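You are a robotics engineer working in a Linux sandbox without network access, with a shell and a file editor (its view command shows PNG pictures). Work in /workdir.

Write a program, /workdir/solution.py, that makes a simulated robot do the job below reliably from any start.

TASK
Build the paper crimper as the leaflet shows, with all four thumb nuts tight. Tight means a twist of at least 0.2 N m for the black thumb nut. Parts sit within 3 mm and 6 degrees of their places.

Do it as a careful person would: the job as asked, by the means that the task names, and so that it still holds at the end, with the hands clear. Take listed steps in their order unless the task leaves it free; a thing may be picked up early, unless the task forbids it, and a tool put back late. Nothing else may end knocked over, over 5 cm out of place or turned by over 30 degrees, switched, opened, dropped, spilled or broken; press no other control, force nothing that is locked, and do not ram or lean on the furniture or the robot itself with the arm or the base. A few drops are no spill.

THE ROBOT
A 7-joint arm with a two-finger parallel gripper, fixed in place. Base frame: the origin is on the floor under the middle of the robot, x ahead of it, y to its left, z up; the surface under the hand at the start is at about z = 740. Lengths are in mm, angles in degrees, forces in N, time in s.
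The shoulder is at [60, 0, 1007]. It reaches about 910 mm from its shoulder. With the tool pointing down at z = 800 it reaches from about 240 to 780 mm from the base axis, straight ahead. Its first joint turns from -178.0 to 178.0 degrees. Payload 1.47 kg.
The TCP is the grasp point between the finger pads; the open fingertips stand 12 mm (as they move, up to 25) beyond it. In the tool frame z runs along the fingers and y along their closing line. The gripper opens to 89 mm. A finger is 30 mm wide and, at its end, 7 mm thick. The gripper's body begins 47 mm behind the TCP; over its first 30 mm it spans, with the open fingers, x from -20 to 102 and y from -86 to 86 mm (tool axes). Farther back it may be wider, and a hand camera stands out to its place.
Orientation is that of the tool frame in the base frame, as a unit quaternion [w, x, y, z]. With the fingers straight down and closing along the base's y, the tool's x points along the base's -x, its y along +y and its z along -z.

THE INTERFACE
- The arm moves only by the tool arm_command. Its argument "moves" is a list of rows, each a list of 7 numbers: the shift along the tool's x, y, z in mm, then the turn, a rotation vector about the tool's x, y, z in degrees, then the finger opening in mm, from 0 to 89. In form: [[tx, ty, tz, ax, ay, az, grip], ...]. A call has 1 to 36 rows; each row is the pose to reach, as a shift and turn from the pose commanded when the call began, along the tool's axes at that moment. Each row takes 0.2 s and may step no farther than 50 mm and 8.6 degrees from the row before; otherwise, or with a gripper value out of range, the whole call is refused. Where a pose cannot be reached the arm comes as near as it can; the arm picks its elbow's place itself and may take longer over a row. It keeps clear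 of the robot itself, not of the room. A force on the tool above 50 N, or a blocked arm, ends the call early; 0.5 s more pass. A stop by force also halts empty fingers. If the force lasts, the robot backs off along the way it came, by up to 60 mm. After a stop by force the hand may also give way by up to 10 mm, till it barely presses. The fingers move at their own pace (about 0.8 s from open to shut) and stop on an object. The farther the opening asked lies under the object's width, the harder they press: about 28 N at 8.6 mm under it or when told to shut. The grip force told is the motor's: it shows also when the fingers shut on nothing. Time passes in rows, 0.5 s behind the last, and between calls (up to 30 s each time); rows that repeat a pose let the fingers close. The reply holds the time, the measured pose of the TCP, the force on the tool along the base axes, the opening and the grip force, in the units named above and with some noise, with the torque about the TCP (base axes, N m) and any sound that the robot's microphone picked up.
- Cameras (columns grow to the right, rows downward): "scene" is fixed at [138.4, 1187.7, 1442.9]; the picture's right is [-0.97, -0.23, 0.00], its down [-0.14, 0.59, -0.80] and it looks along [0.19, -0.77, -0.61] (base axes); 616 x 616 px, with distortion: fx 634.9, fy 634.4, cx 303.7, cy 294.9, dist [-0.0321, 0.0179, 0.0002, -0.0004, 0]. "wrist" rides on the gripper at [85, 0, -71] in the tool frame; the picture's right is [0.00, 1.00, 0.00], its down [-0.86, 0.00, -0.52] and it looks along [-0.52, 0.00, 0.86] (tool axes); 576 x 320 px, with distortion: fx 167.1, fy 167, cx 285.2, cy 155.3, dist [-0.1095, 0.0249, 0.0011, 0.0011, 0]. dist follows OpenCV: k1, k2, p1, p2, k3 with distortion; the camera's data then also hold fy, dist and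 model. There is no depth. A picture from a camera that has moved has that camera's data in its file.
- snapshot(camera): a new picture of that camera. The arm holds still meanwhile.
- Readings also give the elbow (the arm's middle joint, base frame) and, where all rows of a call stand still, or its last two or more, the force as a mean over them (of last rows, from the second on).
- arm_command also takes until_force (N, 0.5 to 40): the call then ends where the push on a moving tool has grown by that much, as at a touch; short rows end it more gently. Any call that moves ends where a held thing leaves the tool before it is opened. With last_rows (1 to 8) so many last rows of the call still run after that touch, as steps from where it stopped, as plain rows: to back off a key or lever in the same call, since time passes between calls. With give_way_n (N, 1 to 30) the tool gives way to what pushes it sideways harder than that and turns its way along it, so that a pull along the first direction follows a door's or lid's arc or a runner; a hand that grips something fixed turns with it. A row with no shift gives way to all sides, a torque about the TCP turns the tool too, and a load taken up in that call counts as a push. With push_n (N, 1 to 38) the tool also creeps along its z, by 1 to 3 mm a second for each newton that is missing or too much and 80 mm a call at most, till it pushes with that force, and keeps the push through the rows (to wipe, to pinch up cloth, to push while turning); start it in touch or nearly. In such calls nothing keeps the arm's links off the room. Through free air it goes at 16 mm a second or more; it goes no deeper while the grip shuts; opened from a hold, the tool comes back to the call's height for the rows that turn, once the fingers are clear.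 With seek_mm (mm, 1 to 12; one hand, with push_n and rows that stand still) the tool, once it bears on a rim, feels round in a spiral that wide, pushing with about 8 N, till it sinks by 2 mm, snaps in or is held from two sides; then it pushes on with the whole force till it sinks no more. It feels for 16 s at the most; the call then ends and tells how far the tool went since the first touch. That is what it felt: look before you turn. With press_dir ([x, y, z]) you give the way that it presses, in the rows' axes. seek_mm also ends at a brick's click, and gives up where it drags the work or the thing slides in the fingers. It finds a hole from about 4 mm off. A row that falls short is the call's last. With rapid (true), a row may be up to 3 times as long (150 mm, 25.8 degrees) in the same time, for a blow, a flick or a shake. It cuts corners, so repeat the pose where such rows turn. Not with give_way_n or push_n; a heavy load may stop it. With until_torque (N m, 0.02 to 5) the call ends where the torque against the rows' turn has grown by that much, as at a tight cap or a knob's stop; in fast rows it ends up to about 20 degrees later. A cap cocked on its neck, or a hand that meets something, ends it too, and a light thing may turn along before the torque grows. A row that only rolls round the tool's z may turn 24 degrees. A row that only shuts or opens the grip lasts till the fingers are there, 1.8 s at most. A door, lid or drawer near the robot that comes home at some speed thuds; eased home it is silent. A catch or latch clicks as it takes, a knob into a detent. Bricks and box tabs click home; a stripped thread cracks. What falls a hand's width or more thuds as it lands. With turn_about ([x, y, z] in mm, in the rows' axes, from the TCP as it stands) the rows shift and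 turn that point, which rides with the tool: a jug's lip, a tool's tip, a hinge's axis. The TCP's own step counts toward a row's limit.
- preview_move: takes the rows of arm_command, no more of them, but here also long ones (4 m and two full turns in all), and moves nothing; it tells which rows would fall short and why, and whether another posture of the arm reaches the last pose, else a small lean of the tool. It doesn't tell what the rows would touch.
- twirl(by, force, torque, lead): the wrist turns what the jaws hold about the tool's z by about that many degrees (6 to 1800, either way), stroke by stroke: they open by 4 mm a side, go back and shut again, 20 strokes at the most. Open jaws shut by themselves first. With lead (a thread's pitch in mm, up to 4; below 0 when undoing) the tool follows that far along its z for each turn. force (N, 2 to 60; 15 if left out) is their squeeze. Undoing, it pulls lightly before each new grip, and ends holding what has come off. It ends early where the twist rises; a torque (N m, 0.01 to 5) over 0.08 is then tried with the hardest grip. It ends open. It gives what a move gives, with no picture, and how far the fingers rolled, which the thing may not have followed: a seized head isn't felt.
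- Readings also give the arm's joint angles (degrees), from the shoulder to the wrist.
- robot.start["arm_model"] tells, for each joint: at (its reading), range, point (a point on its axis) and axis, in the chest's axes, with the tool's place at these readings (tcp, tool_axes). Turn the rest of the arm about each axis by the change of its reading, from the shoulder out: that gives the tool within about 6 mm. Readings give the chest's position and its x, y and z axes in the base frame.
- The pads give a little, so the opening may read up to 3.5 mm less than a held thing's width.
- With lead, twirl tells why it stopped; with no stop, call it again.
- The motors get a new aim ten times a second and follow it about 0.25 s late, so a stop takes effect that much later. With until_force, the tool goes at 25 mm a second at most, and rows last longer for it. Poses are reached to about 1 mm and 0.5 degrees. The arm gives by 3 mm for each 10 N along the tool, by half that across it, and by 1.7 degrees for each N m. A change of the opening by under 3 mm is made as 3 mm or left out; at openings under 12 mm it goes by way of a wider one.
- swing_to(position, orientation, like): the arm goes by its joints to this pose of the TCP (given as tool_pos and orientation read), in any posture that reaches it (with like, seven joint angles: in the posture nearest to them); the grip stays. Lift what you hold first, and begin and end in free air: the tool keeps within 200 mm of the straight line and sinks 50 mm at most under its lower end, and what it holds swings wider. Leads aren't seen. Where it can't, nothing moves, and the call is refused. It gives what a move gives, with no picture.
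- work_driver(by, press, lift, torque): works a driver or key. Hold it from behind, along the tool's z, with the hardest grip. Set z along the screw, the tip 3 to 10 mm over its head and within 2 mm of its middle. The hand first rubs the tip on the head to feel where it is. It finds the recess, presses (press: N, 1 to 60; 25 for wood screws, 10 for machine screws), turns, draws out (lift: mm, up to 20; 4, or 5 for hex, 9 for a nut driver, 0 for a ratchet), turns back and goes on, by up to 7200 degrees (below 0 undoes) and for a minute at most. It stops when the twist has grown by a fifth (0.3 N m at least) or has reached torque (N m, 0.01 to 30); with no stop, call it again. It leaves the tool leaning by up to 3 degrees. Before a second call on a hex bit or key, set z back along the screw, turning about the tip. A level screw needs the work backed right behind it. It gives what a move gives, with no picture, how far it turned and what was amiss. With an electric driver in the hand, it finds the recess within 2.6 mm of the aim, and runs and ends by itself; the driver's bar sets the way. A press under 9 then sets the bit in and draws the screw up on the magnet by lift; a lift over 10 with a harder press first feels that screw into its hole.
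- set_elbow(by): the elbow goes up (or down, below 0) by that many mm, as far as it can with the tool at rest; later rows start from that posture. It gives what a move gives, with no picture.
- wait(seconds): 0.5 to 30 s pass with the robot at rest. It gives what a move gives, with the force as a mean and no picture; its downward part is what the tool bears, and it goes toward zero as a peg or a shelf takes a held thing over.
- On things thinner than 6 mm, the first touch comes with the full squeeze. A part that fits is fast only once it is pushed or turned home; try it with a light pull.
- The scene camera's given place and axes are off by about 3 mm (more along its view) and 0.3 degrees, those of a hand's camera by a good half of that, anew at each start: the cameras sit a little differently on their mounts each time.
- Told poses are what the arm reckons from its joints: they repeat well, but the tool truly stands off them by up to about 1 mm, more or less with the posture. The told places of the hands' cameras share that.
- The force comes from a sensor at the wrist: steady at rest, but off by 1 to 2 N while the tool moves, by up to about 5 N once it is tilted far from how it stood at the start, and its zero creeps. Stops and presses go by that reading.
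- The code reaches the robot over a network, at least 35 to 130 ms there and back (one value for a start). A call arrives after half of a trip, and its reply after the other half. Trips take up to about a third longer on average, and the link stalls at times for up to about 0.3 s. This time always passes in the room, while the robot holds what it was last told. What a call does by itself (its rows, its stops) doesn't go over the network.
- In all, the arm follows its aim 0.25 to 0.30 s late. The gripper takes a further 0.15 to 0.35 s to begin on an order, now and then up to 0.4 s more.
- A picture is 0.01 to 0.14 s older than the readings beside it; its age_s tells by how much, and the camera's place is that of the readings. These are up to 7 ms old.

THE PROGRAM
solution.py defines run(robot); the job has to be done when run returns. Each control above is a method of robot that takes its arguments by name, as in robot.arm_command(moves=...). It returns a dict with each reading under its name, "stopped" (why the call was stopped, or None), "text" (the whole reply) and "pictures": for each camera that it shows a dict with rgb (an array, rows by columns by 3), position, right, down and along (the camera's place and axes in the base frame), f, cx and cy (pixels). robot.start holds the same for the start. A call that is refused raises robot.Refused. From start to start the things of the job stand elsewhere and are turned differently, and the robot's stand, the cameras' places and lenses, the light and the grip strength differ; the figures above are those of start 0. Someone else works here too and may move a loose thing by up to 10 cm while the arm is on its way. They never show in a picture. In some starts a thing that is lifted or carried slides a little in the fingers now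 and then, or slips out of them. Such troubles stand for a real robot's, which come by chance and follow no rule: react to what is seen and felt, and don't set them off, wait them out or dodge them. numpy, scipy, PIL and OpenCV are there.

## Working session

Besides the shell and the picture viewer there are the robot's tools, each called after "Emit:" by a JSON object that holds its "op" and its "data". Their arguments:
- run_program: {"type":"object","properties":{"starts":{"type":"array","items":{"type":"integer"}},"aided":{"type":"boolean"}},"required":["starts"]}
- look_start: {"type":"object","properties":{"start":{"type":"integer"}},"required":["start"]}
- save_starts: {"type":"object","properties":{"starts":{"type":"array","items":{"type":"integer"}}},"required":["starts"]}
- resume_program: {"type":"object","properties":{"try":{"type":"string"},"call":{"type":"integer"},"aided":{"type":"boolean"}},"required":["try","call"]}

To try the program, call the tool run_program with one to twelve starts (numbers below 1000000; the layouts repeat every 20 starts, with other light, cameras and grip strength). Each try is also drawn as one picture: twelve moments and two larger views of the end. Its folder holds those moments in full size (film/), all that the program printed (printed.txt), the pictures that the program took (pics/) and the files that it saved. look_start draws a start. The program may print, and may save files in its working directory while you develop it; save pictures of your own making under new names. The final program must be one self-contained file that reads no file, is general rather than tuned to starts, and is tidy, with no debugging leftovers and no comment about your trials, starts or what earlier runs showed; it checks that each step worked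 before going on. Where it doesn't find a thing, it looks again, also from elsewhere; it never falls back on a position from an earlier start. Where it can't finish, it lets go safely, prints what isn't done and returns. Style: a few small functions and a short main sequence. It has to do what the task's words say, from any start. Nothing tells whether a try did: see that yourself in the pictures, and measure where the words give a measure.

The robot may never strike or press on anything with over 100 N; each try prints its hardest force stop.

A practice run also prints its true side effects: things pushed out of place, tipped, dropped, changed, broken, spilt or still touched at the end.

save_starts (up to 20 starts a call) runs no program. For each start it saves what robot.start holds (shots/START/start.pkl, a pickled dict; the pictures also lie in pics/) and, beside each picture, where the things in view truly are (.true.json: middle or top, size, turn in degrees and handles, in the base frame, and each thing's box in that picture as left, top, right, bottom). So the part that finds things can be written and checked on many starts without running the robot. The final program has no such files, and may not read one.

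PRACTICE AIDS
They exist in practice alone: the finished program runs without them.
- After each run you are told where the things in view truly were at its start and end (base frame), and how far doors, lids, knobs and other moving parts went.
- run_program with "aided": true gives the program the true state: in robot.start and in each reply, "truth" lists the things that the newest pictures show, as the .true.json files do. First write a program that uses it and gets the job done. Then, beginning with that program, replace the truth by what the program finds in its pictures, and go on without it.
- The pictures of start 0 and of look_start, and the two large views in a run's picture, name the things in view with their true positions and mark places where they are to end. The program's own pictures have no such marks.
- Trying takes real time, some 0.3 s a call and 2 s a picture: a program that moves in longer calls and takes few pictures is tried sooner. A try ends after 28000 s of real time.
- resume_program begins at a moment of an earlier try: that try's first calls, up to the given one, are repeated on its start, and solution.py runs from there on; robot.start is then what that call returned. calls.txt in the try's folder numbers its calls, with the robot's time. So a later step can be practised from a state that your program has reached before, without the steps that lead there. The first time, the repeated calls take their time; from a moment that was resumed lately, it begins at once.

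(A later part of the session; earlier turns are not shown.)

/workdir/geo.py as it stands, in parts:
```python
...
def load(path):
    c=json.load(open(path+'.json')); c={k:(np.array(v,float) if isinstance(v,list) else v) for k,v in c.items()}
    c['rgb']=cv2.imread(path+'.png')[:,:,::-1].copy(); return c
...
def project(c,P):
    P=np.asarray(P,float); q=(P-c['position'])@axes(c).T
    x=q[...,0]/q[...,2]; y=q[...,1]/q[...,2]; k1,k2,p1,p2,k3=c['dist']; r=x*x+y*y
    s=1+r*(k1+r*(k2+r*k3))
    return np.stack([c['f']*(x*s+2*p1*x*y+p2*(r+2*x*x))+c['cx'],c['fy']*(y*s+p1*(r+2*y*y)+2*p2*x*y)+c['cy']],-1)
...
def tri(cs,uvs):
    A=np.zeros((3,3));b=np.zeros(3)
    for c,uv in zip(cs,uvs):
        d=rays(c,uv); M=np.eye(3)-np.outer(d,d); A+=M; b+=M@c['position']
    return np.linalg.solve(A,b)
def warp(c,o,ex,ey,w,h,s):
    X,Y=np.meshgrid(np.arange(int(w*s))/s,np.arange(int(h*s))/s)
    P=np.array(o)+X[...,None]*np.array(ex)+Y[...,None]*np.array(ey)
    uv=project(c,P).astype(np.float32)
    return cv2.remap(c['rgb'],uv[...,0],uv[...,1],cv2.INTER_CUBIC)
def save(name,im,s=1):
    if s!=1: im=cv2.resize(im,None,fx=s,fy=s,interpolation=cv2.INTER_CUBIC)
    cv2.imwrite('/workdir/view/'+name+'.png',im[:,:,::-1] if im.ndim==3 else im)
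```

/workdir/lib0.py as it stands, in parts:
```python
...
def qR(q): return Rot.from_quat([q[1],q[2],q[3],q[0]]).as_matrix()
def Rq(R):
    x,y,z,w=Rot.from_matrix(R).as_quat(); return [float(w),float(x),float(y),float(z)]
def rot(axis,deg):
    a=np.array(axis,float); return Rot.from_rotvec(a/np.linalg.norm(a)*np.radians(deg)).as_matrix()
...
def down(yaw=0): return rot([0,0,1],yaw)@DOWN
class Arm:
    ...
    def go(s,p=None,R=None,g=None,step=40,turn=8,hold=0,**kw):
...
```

View /workdir/view/a.png

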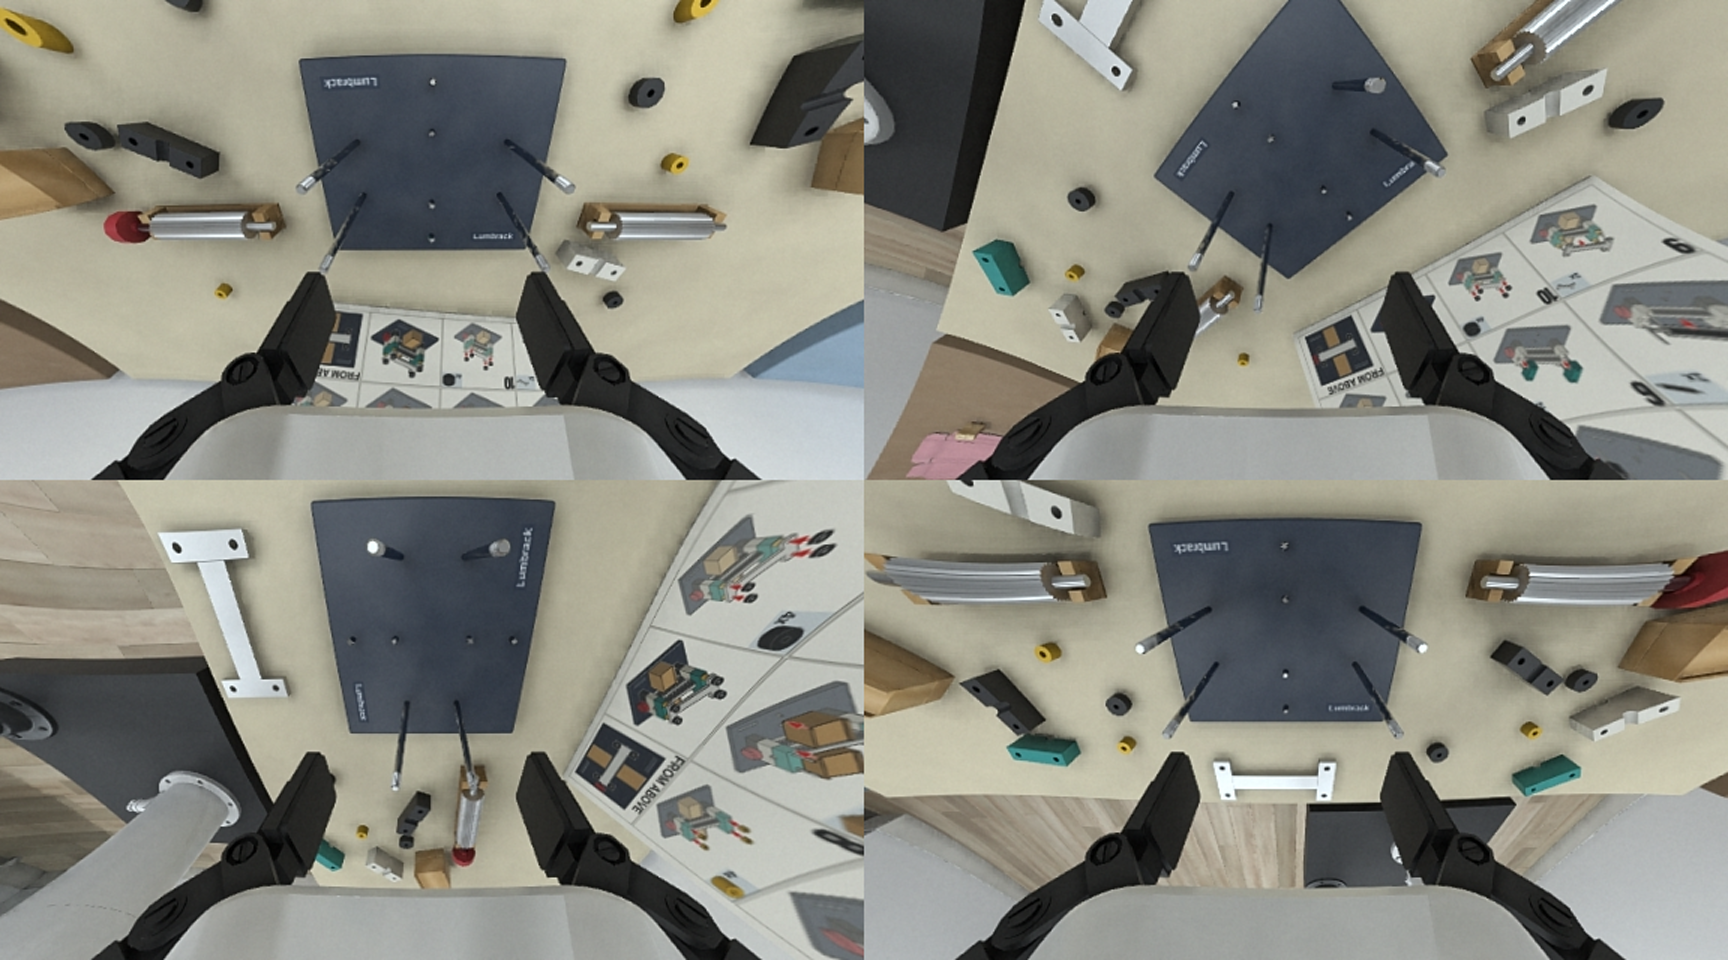

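View /workdir/view/b.png

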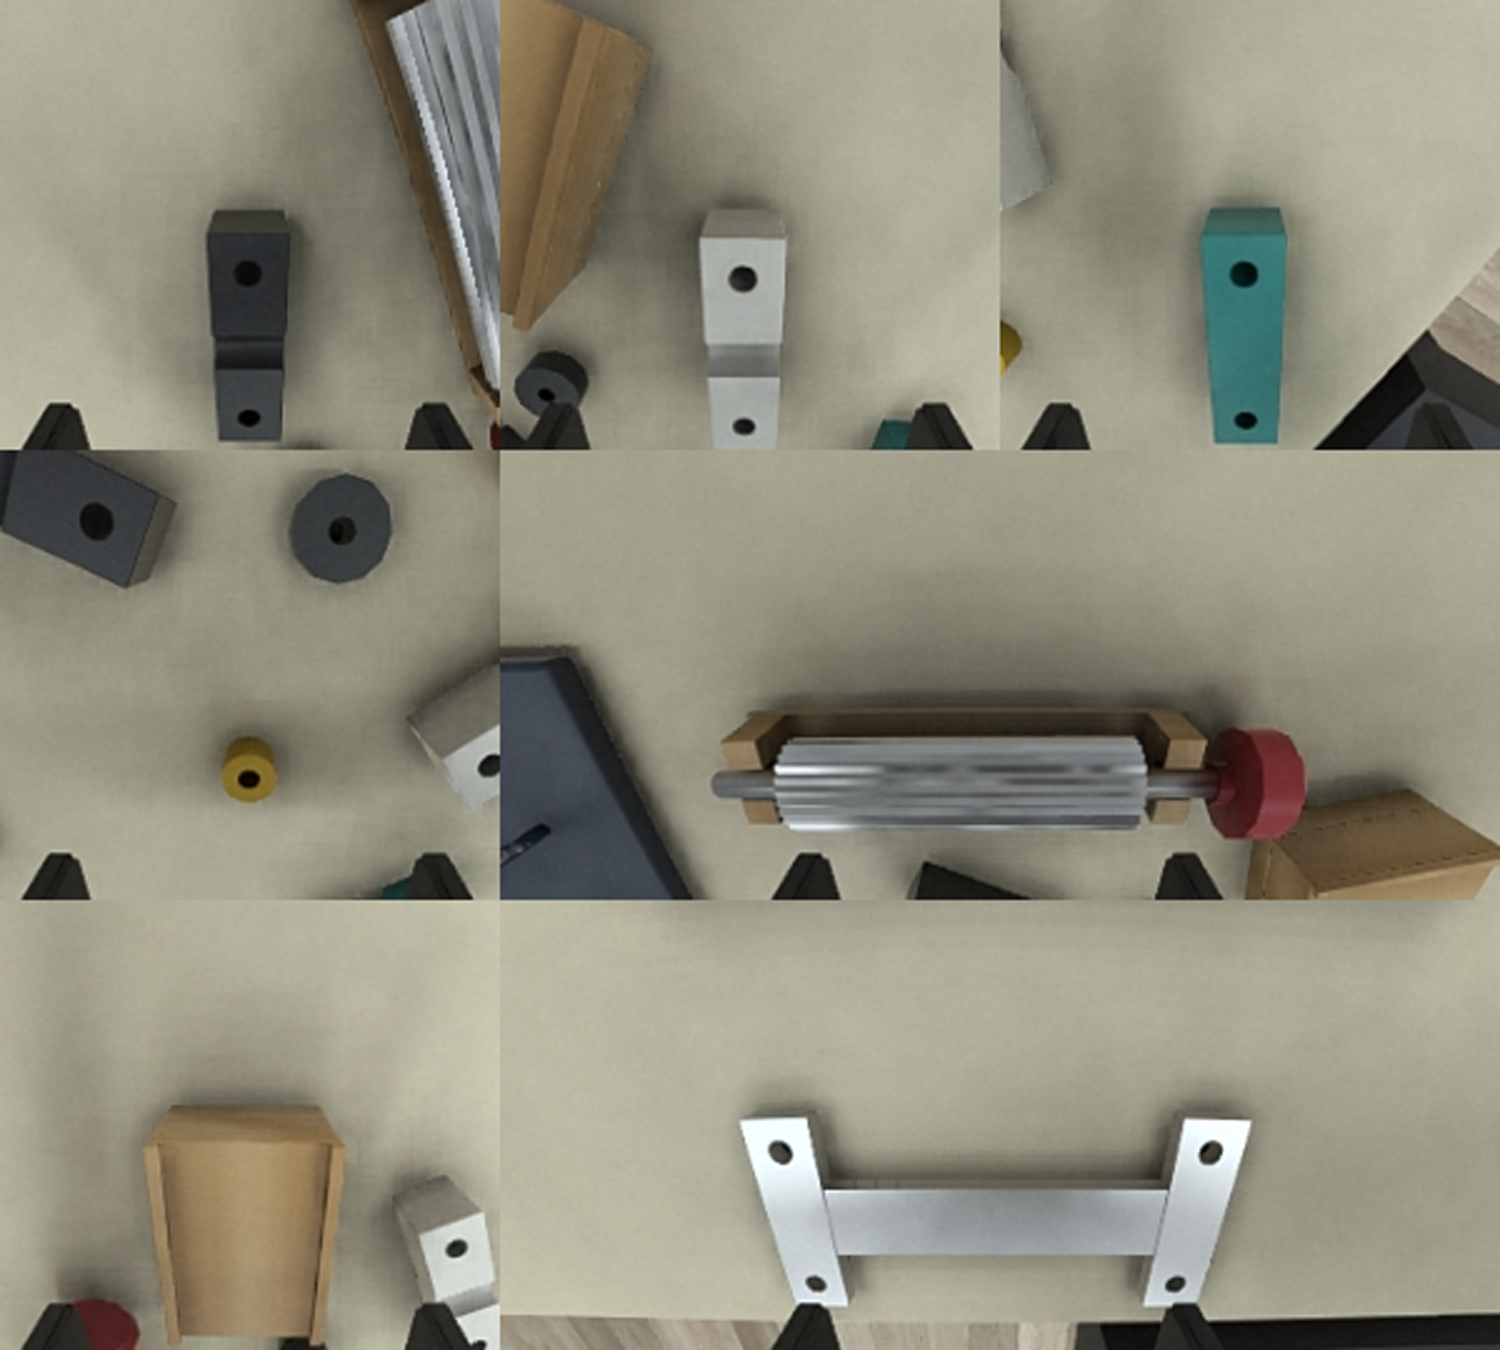

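```bash
cd /workdir; python3 -c "
from geo import *
import glob
fs=sorted(glob.glob('runs/005_start17/pics/*wrist.png'))[1:]
cs=[load(f[:-4]) for f in fs]
s=1.5
P=lambda u,v,i,j:((u-864*i)/s,(v-480*j)/s)
print('tips',tri([cs[0],cs[2],cs[4]],[P(302,189,0,0),P(397,785,0,1),P(1400,735,1,1)]),tri([cs[0],cs[2],cs[4]],[P(570,189,0,0),P(373,547,0,1),P(1167,735,1,1)]),tri([cs[0],cs[2],cs[4]],[P(545,268,0,0),P(501,547,0,1),P(1141,650,1,1)]))
print('pins',[tri([cs[0],cs[2],cs[4]],[P(*a,0,0),P(*b,0,1),P(*c,1,1)]).round(1) for a,b,c in [((433,82),(353,640),(1286,709)),((432,132),(395,640),(1285,675)),((432,204),(471,640),(1285,599)),((432,238),(514,640),(1285,545))]])
print('corners',[tri([cs[0],cs[2],cs[4]],[P(*a,0,0),P(*b,0,1),P(*c,1,1)]).round(1) for a,b,c in [((300,60),(350,732),(1381,720)),((566,60),(312,503),(1190,720)),((531,249),(555,503),(1149,524))]])
"
cat lib0.py > solution.py; cat >> solution.py <<'E'
def run(robot):
    a=Arm(robot)
    a.go([400,245,1000],down(0))
    def shot(p,R,tag,cam='wrist',g=None):
        r=a.go(p,R,hold=2,g=g); robot.snapshot(camera=cam); print(tag,r['tool_pos'],a.p.round(1),r['stopped'])
    a.go([400,245,960],down(-90))
    # side views of the rod tips and pins
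    R=rot([1,0,0],-30)@down(-90)
    shot([425,190,880],R,'tilt',g=89)
    shot([425,150,905],R,'tilt')
    shot([425,245,960],down(-90),'up')
    shot([425,245,960],down(-180),'up')
    shot([400,245,800],down(-180),'low',g=30)
    shot([400,245,960],down(-180),'up')
    # gripper in front of the scene camera
    for yaw,g in [(-180,89),(-118,89),(-118,22),(-28,89),(-28,22),(-208,22),(-298,22)]:
        shot([330,-60,1080],down(yaw),'grip',cam='scene',g=g); robot.snapshot(camera='wrist')
E
```

```text
tips [403.6545484  181.14146438 867.58235306] [403.46643638 318.06725651 868.97232465] [454.98166627 317.98352282 868.87539587]
pins [array([355.2, 250.1, 754.6]), array([394.8, 250.1, 756.6]), array([464.6, 250. , 755.2]), array([505.9, 250.1, 753.5])]
corners [array([334.6, 140.4, 746.7]), array([335.2, 360.3, 747.5]), array([523.5, 360.9, 751.2])]
```

Emit:
{"op": "run_program", "data": {"starts": [17]}}

```text
start 17: the program ran to its end; ended at 38 s after 35 calls; force stops 1, the hardest at 78 N; side effects: none; picture: runs/006_start17/film.png
truly, at the start (base frame, mm): black side block middle [362.0, 582.0, 753.0], turned 108.0 degrees; black side block middle [404.0, -7.0, 753.0], turned 153.0 degrees; white side block middle [539.0, 443.0, 755.0], turned 163.0 degrees; white side block middle [348.0, -153.0, 755.0], turned 38.0 degrees; teal side block middle [291.0, 571.0, 754.0], turned 172.0 degrees; teal side block middle [242.0, -122.0, 754.0], turned 31.0 degrees; knob roller middle [484.0, -11.0, 765.0], turned -90.0 degrees; plain roller middle [486.0, 500.0, 765.0], turned -90.0 degrees; crimper bridge middle [235.0, 266.0, 744.0], turned -90.0 degrees; yellow buffer middle [420.0, 503.0, 747.0], turned 158.0 degrees; yellow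 buffer middle [297.0, 454.0, 747.0], turned 8.0 degrees; yellow buffer middle [318.0, -63.0, 747.0], turned 58.0 degrees; yellow buffer middle [601.0, -46.0, 747.0], turned 61.0 degrees; feed block middle [405.0, 683.0, 762.0], turned 126.0 degrees; feed block middle [435.0, -162.0, 762.0], turned 13.0 degrees; black thumb nut middle [357.0, 441.0, 747.0], turned 168.0 degrees
truly, at the end (base frame, mm): black side block middle [362.0, 582.0, 753.0], turned 108.0 degrees; black side block middle [404.0, -7.0, 753.0], turned 153.0 degrees; white side block middle [539.0, 443.0, 755.0], turned 163.0 degrees; white side block middle [348.0, -153.0, 755.0], turned 38.0 degrees; teal side block middle [291.0, 571.0, 754.0], turned 172.0 degrees; teal side block middle [242.0, -122.0, 754.0], turned 31.0 degrees; knob roller middle [484.0, -11.0, 765.0], turned -90.0 degrees; plain roller middle [486.0, 500.0, 765.0], turned -90.0 degrees; crimper bridge middle [235.0, 266.0, 744.0], turned -90.0 degrees; yellow buffer middle [420.0, 503.0, 747.0], turned 158.0 degrees; yellow buffer middle [297.0, 454.0, 747.0], turned 8.0 degrees; yellow buffer middle [318.0, -63.0, 747.0], turned 58.0 degrees; yellow buffer middle [601.0, -46.0, 747.0], turned 61.0 degrees; feed block middle [405.0, 683.0, 762.0], turned 126.0 degrees; feed block middle [435.0, -162.0, 762.0], turned 13.0 degrees; black thumb nut middle [357.0, 441.0, 747.0], turned 168.0 degrees
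tilt [425.0, 189.5, 879.8] [425. 190. 880.] None
tilt [424.5, 150.2, 905.0] [425. 150. 905.] None
up [425.3, 244.3, 960.5] [425. 245. 960.] None
up [424.5, 245.1, 960.4] [425. 245. 960.] None
low [406.7, 250.0, 826.2] [406.7 250.  826.2] stopped in row 7: the force on the tool passed its limit at 78 N (the readings are from after the stop); the commanded pose is now the measured one
up [401.4, 245.0, 960.0] [400. 245. 960.] None
grip [330.9, -59.9, 1079.1] [ 330.  -60. 1080.] None
grip [331.0, -59.5, 1079.1] [ 330.  -60. 1080.] None
grip [331.0, -59.5, 1079.0] [ 330.  -60. 1080.] None
grip [330.9, -59.5, 1079.3] [ 330.  -60. 1080.] None
grip [330.9, -59.4, 1079.2] [ 330.  -60. 1080.] None
grip [330.7, -59.9, 1079.1] [ 330.  -60. 1080.] None
grip [330.8, -59.7, 1079.2] [ 330.  -60. 1080.] None
```

```bash
cd /workdir; ls runs/006_start17/pics/*.png | xargs -n1 basename | tr '\n' ' '; python3 -c "
from geo import *
import glob
fs=sorted(glob.glob('runs/006_start17/pics/*wrist.png'))[1:]
ims=[load(f[:-4])['rgb'] for f in fs]
save('a',np.vstack([ims[0][:200,100:476],ims[1][:200,100:476]]),3.5)
fs=sorted(glob.glob('runs/006_start17/pics/*scene.png'))[1:]
cs=[load(f[:-4]) for f in fs]
print(project(cs[0],[331,-60,1079]))
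"
```

```text
000_scene.png 000_wrist.png 005_wrist.png 007_wrist.png 009_wrist.png 012_wrist.png 014_wrist.png 016_wrist.png 019_scene.png 020_wrist.png 022_scene.png 023_wrist.png 025_scene.png 026_wrist.png 028_scene.png 029_wrist.png 031_scene.png 032_wrist.png 034_scene.png 035_wrist.png 037_scene.png 038_wrist.png [322.02240709 243.84945363]
```

View /workdir/view/a.png

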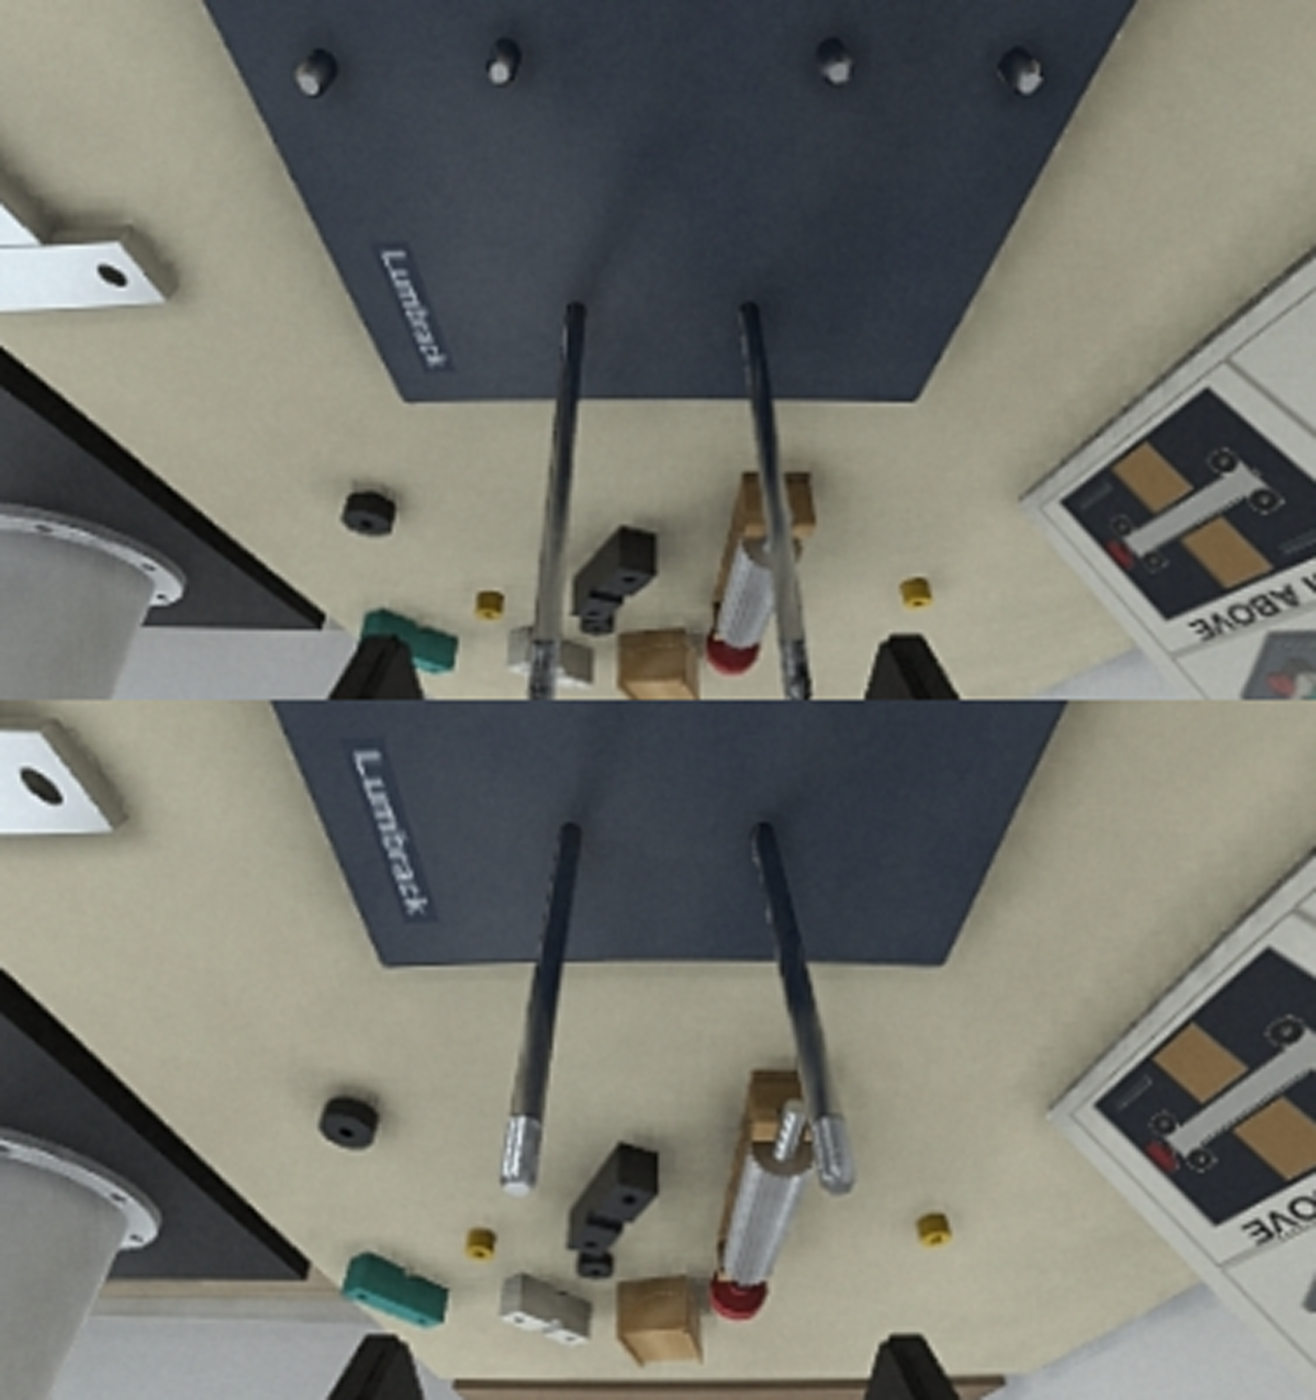

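```bash
cd /workdir; python3 -c "
from geo import *
from lib0 import *
import glob
fs=sorted(glob.glob('runs/006_start17/pics/*scene.png'))[1:]
cs=[load(f[:-4]) for f in fs]
ims=[]
for c,(yaw,g),pl in zip(cs,[(-180,89),(-118,89),(-118,22),(-28,89),(-28,22),(-208,22),(-298,22)],'yyyxxxy'):
    R=down(yaw); p=np.array([330.9,-59.5,1079.2])
    e=R[:,0] if pl=='x' else R[:,1]
    im=warp(c,p-e*130-R[:,2]*200,e,R[:,2],260,240,2)
    for k in range(-120,121,20):
        cv2.line(im,(260+2*k,0),(260+2*k,479),(255,0,0) if k==0 else (0,160,255),1) if k%40==0 else None
    for k in range(-200,41,40): cv2.line(im,(0,400+2*k),(519,400+2*k),(255,0,0) if k==0 else (0,160,255),1)
    ims.append(im)
save('a',np.vstack([np.hstack([ims[1],ims[2],ims[6]]),np.hstack([ims[3],ims[4],ims[5]])]))
save('b',np.hstack([c['rgb'][:330,170:470] for c in cs[1:5]]),1.3)
"
```

```text
(no output)
```

View /workdir/view/a.png

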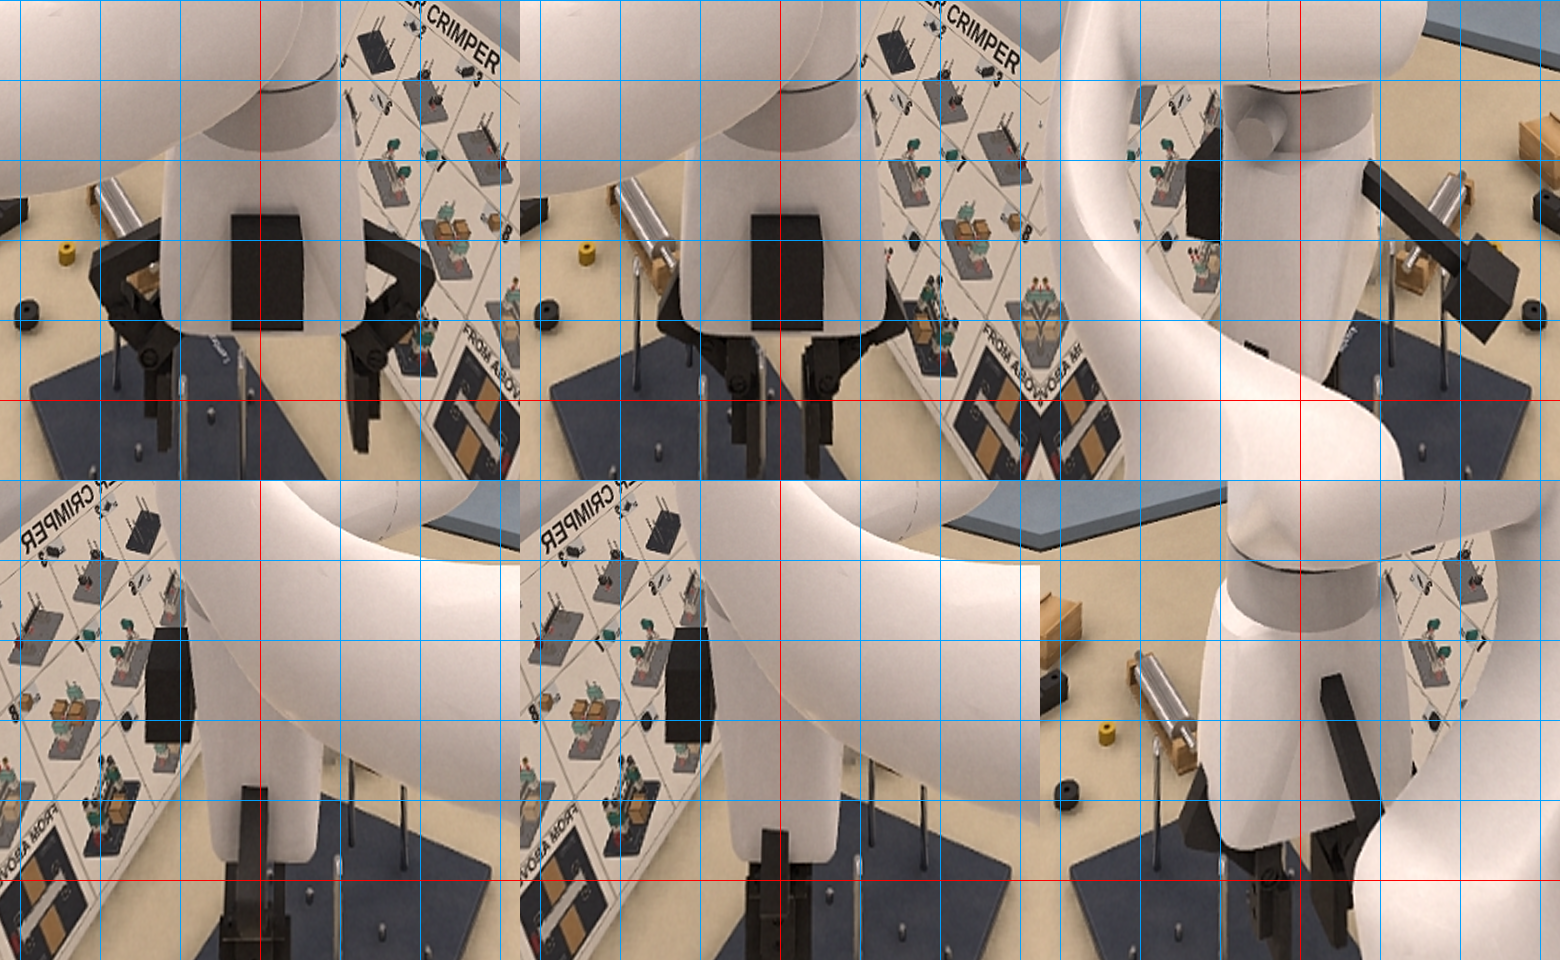

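```bash
cd /workdir; cat lib0.py > solution.py; cat >> solution.py <<'E'
def run(robot):
    a=Arm(robot); c=robot.start['pictures']['scene']
    a.go([400,245,1000],down(0))
    a.go([400,100,1050],down(-180))
    z=np.array(c['down']); p=np.array(c['position'])+np.array(c['along'])*640+z*110+np.array(c['right'])*90
    for ang,g in [(0,89),(0,22),(90,22),(180,22),(-90,22),(-90,50)]:
        x=rot(z,ang)@np.array(c['along']); R=np.column_stack([x,np.cross(z,x),z])
        try: r=robot.swing_to(position=list(map(float,p)),orientation=Rq(R))
        except robot.Refused as e: print('ref',e); continue
        a.p=p;a.R=R
        r=a.go(g=g,hold=4); robot.snapshot(camera='scene'); robot.snapshot(camera='wrist'); print(ang,g,r['tool_pos'],r['orientation'],r['finger_gap'],r['joint angles'])
E
```

```text
(no output)
```

Emit:
{"op": "run_program", "data": {"starts": [17]}}

```text
start 17: the program ran to its end; ended at 29 s after 26 calls; force stops 0; side effects: none; picture: runs/007_start17/film.png
truly, at the start (base frame, mm): black side block middle [362.0, 582.0, 753.0], turned 108.0 degrees; black side block middle [404.0, -7.0, 753.0], turned 153.0 degrees; white side block middle [539.0, 443.0, 755.0], turned 163.0 degrees; white side block middle [348.0, -153.0, 755.0], turned 38.0 degrees; teal side block middle [291.0, 571.0, 754.0], turned 172.0 degrees; teal side block middle [242.0, -122.0, 754.0], turned 31.0 degrees; knob roller middle [484.0, -11.0, 765.0], turned -90.0 degrees; plain roller middle [486.0, 500.0, 765.0], turned -90.0 degrees; crimper bridge middle [235.0, 266.0, 744.0], turned -90.0 degrees; yellow buffer middle [420.0, 503.0, 747.0], turned 158.0 degrees; yellow buffer middle [297.0, 454.0, 747.0], turned 8.0 degrees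; yellow buffer middle [318.0, -63.0, 747.0], turned 58.0 degrees; yellow buffer middle [601.0, -46.0, 747.0], turned 61.0 degrees; feed block middle [405.0, 683.0, 762.0], turned 126.0 degrees; feed block middle [435.0, -162.0, 762.0], turned 13.0 degrees; black thumb nut middle [357.0, 441.0, 747.0], turned 168.0 degrees
truly, at the end (base frame, mm): black side block middle [362.0, 582.0, 753.0], turned 108.0 degrees; black side block middle [404.0, -7.0, 753.0], turned 153.0 degrees; white side block middle [539.0, 443.0, 755.0], turned 163.0 degrees; white side block middle [348.0, -153.0, 755.0], turned 38.0 degrees; teal side block middle [291.0, 571.0, 754.0], turned 172.0 degrees; teal side block middle [242.0, -122.0, 754.0], turned 31.0 degrees; knob roller middle [484.0, -11.0, 765.0], turned -90.0 degrees; plain roller middle [486.0, 500.0, 765.0], turned -90.0 degrees; crimper bridge middle [235.0, 266.0, 744.0], turned -90.0 degrees; yellow buffer middle [420.0, 503.0, 747.0], turned 158.0 degrees; yellow buffer middle [297.0, 454.0, 747.0], turned 8.0 degrees; yellow buffer middle [318.0, -63.0, 747.0], turned 58.0 degrees; yellow buffer middle [601.0, -46.0, 747.0], turned 61.0 degrees; feed block middle [435.0, -162.0, 762.0], turned 13.0 degrees; black thumb nut middle [357.0, 441.0, 747.0], turned 168.0 degrees; black thumb nut middle [287.0, 58.0, 747.0], turned -72.0 degrees
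0 89 [345.4, -186.1, 959.3] [0.202, 0.789, 0.467, -0.343] 88.9 [4.4, -13.2, -9.4, 139.0, -44.4, 81.5, -47.6]
0 22 [345.4, -186.1, 959.3] [0.202, 0.789, 0.467, -0.343] 22.4 [4.4, -13.2, -9.4, 139.0, -44.4, 81.5, -47.6]
90 22 [345.6, -186.5, 959.2] [0.384, 0.89, -0.227, -0.098] 22.4 [-64.1, -24.2, 53.6, 141.4, -27.9, 68.6, 27.3]
180 22 [345.6, -186.4, 959.5] [-0.342, -0.468, 0.789, -0.201] 22.4 [-95.3, -76.2, 74.5, 141.4, 26.3, 68.0, 69.7]
-90 22 [345.4, -186.3, 959.3] [-0.1, 0.226, 0.889, -0.385] 22.4 [-96.4, -80.2, 74.5, 141.1, 29.6, 69.6, 156.6]
-90 50 [345.4, -186.3, 959.3] [-0.1, 0.226, 0.889, -0.385] 50.5 [-96.4, -80.2, 74.5, 141.1, 29.6, 69.6, 156.6]
```

```bash
cd /workdir; python3 -c "
from geo import *
from lib0 import *
import glob
fs=sorted(glob.glob('runs/007_start17/pics/*scene.png'))[1:]
cs=[load(f[:-4]) for f in fs]
ims=[]
Q=[[0.202, 0.789, 0.467, -0.343]]*2+[[0.384, 0.89, -0.227, -0.098],[-0.342, -0.468, 0.789, -0.201]]+[[-0.1, 0.226, 0.889, -0.385]]*2
for c,q,pl in zip(cs,Q,'yyxyxx'):
    R=qR(q); p=np.array([345.5,-186.3,959.3])
    e=R[:,0] if pl=='x' else R[:,1]
    im=warp(c,p-e*110-R[:,2]*180,e,R[:,2],220,220,2.5)
    o=im.copy()
    for k in range(-100,101,20): cv2.line(o,(int(275+2.5*k),0),(int(275+2.5*k),549),(255,0,0) if k==0 else (0,160,255),1)
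    for k in range(-180,41,20): cv2.line(o,(0,int(450+2.5*k)),(549,int(450+2.5*k)),(255,0,0) if k==0 else (0,160,255),1)
    ims.append(cv2.addWeighted(im,.5,o,.5,20))
save('a',np.vstack([np.hstack([ims[0],ims[1],ims[3]]),np.hstack([ims[2],ims[4],ims[5]])]))
"
```

```text
(no output)
```

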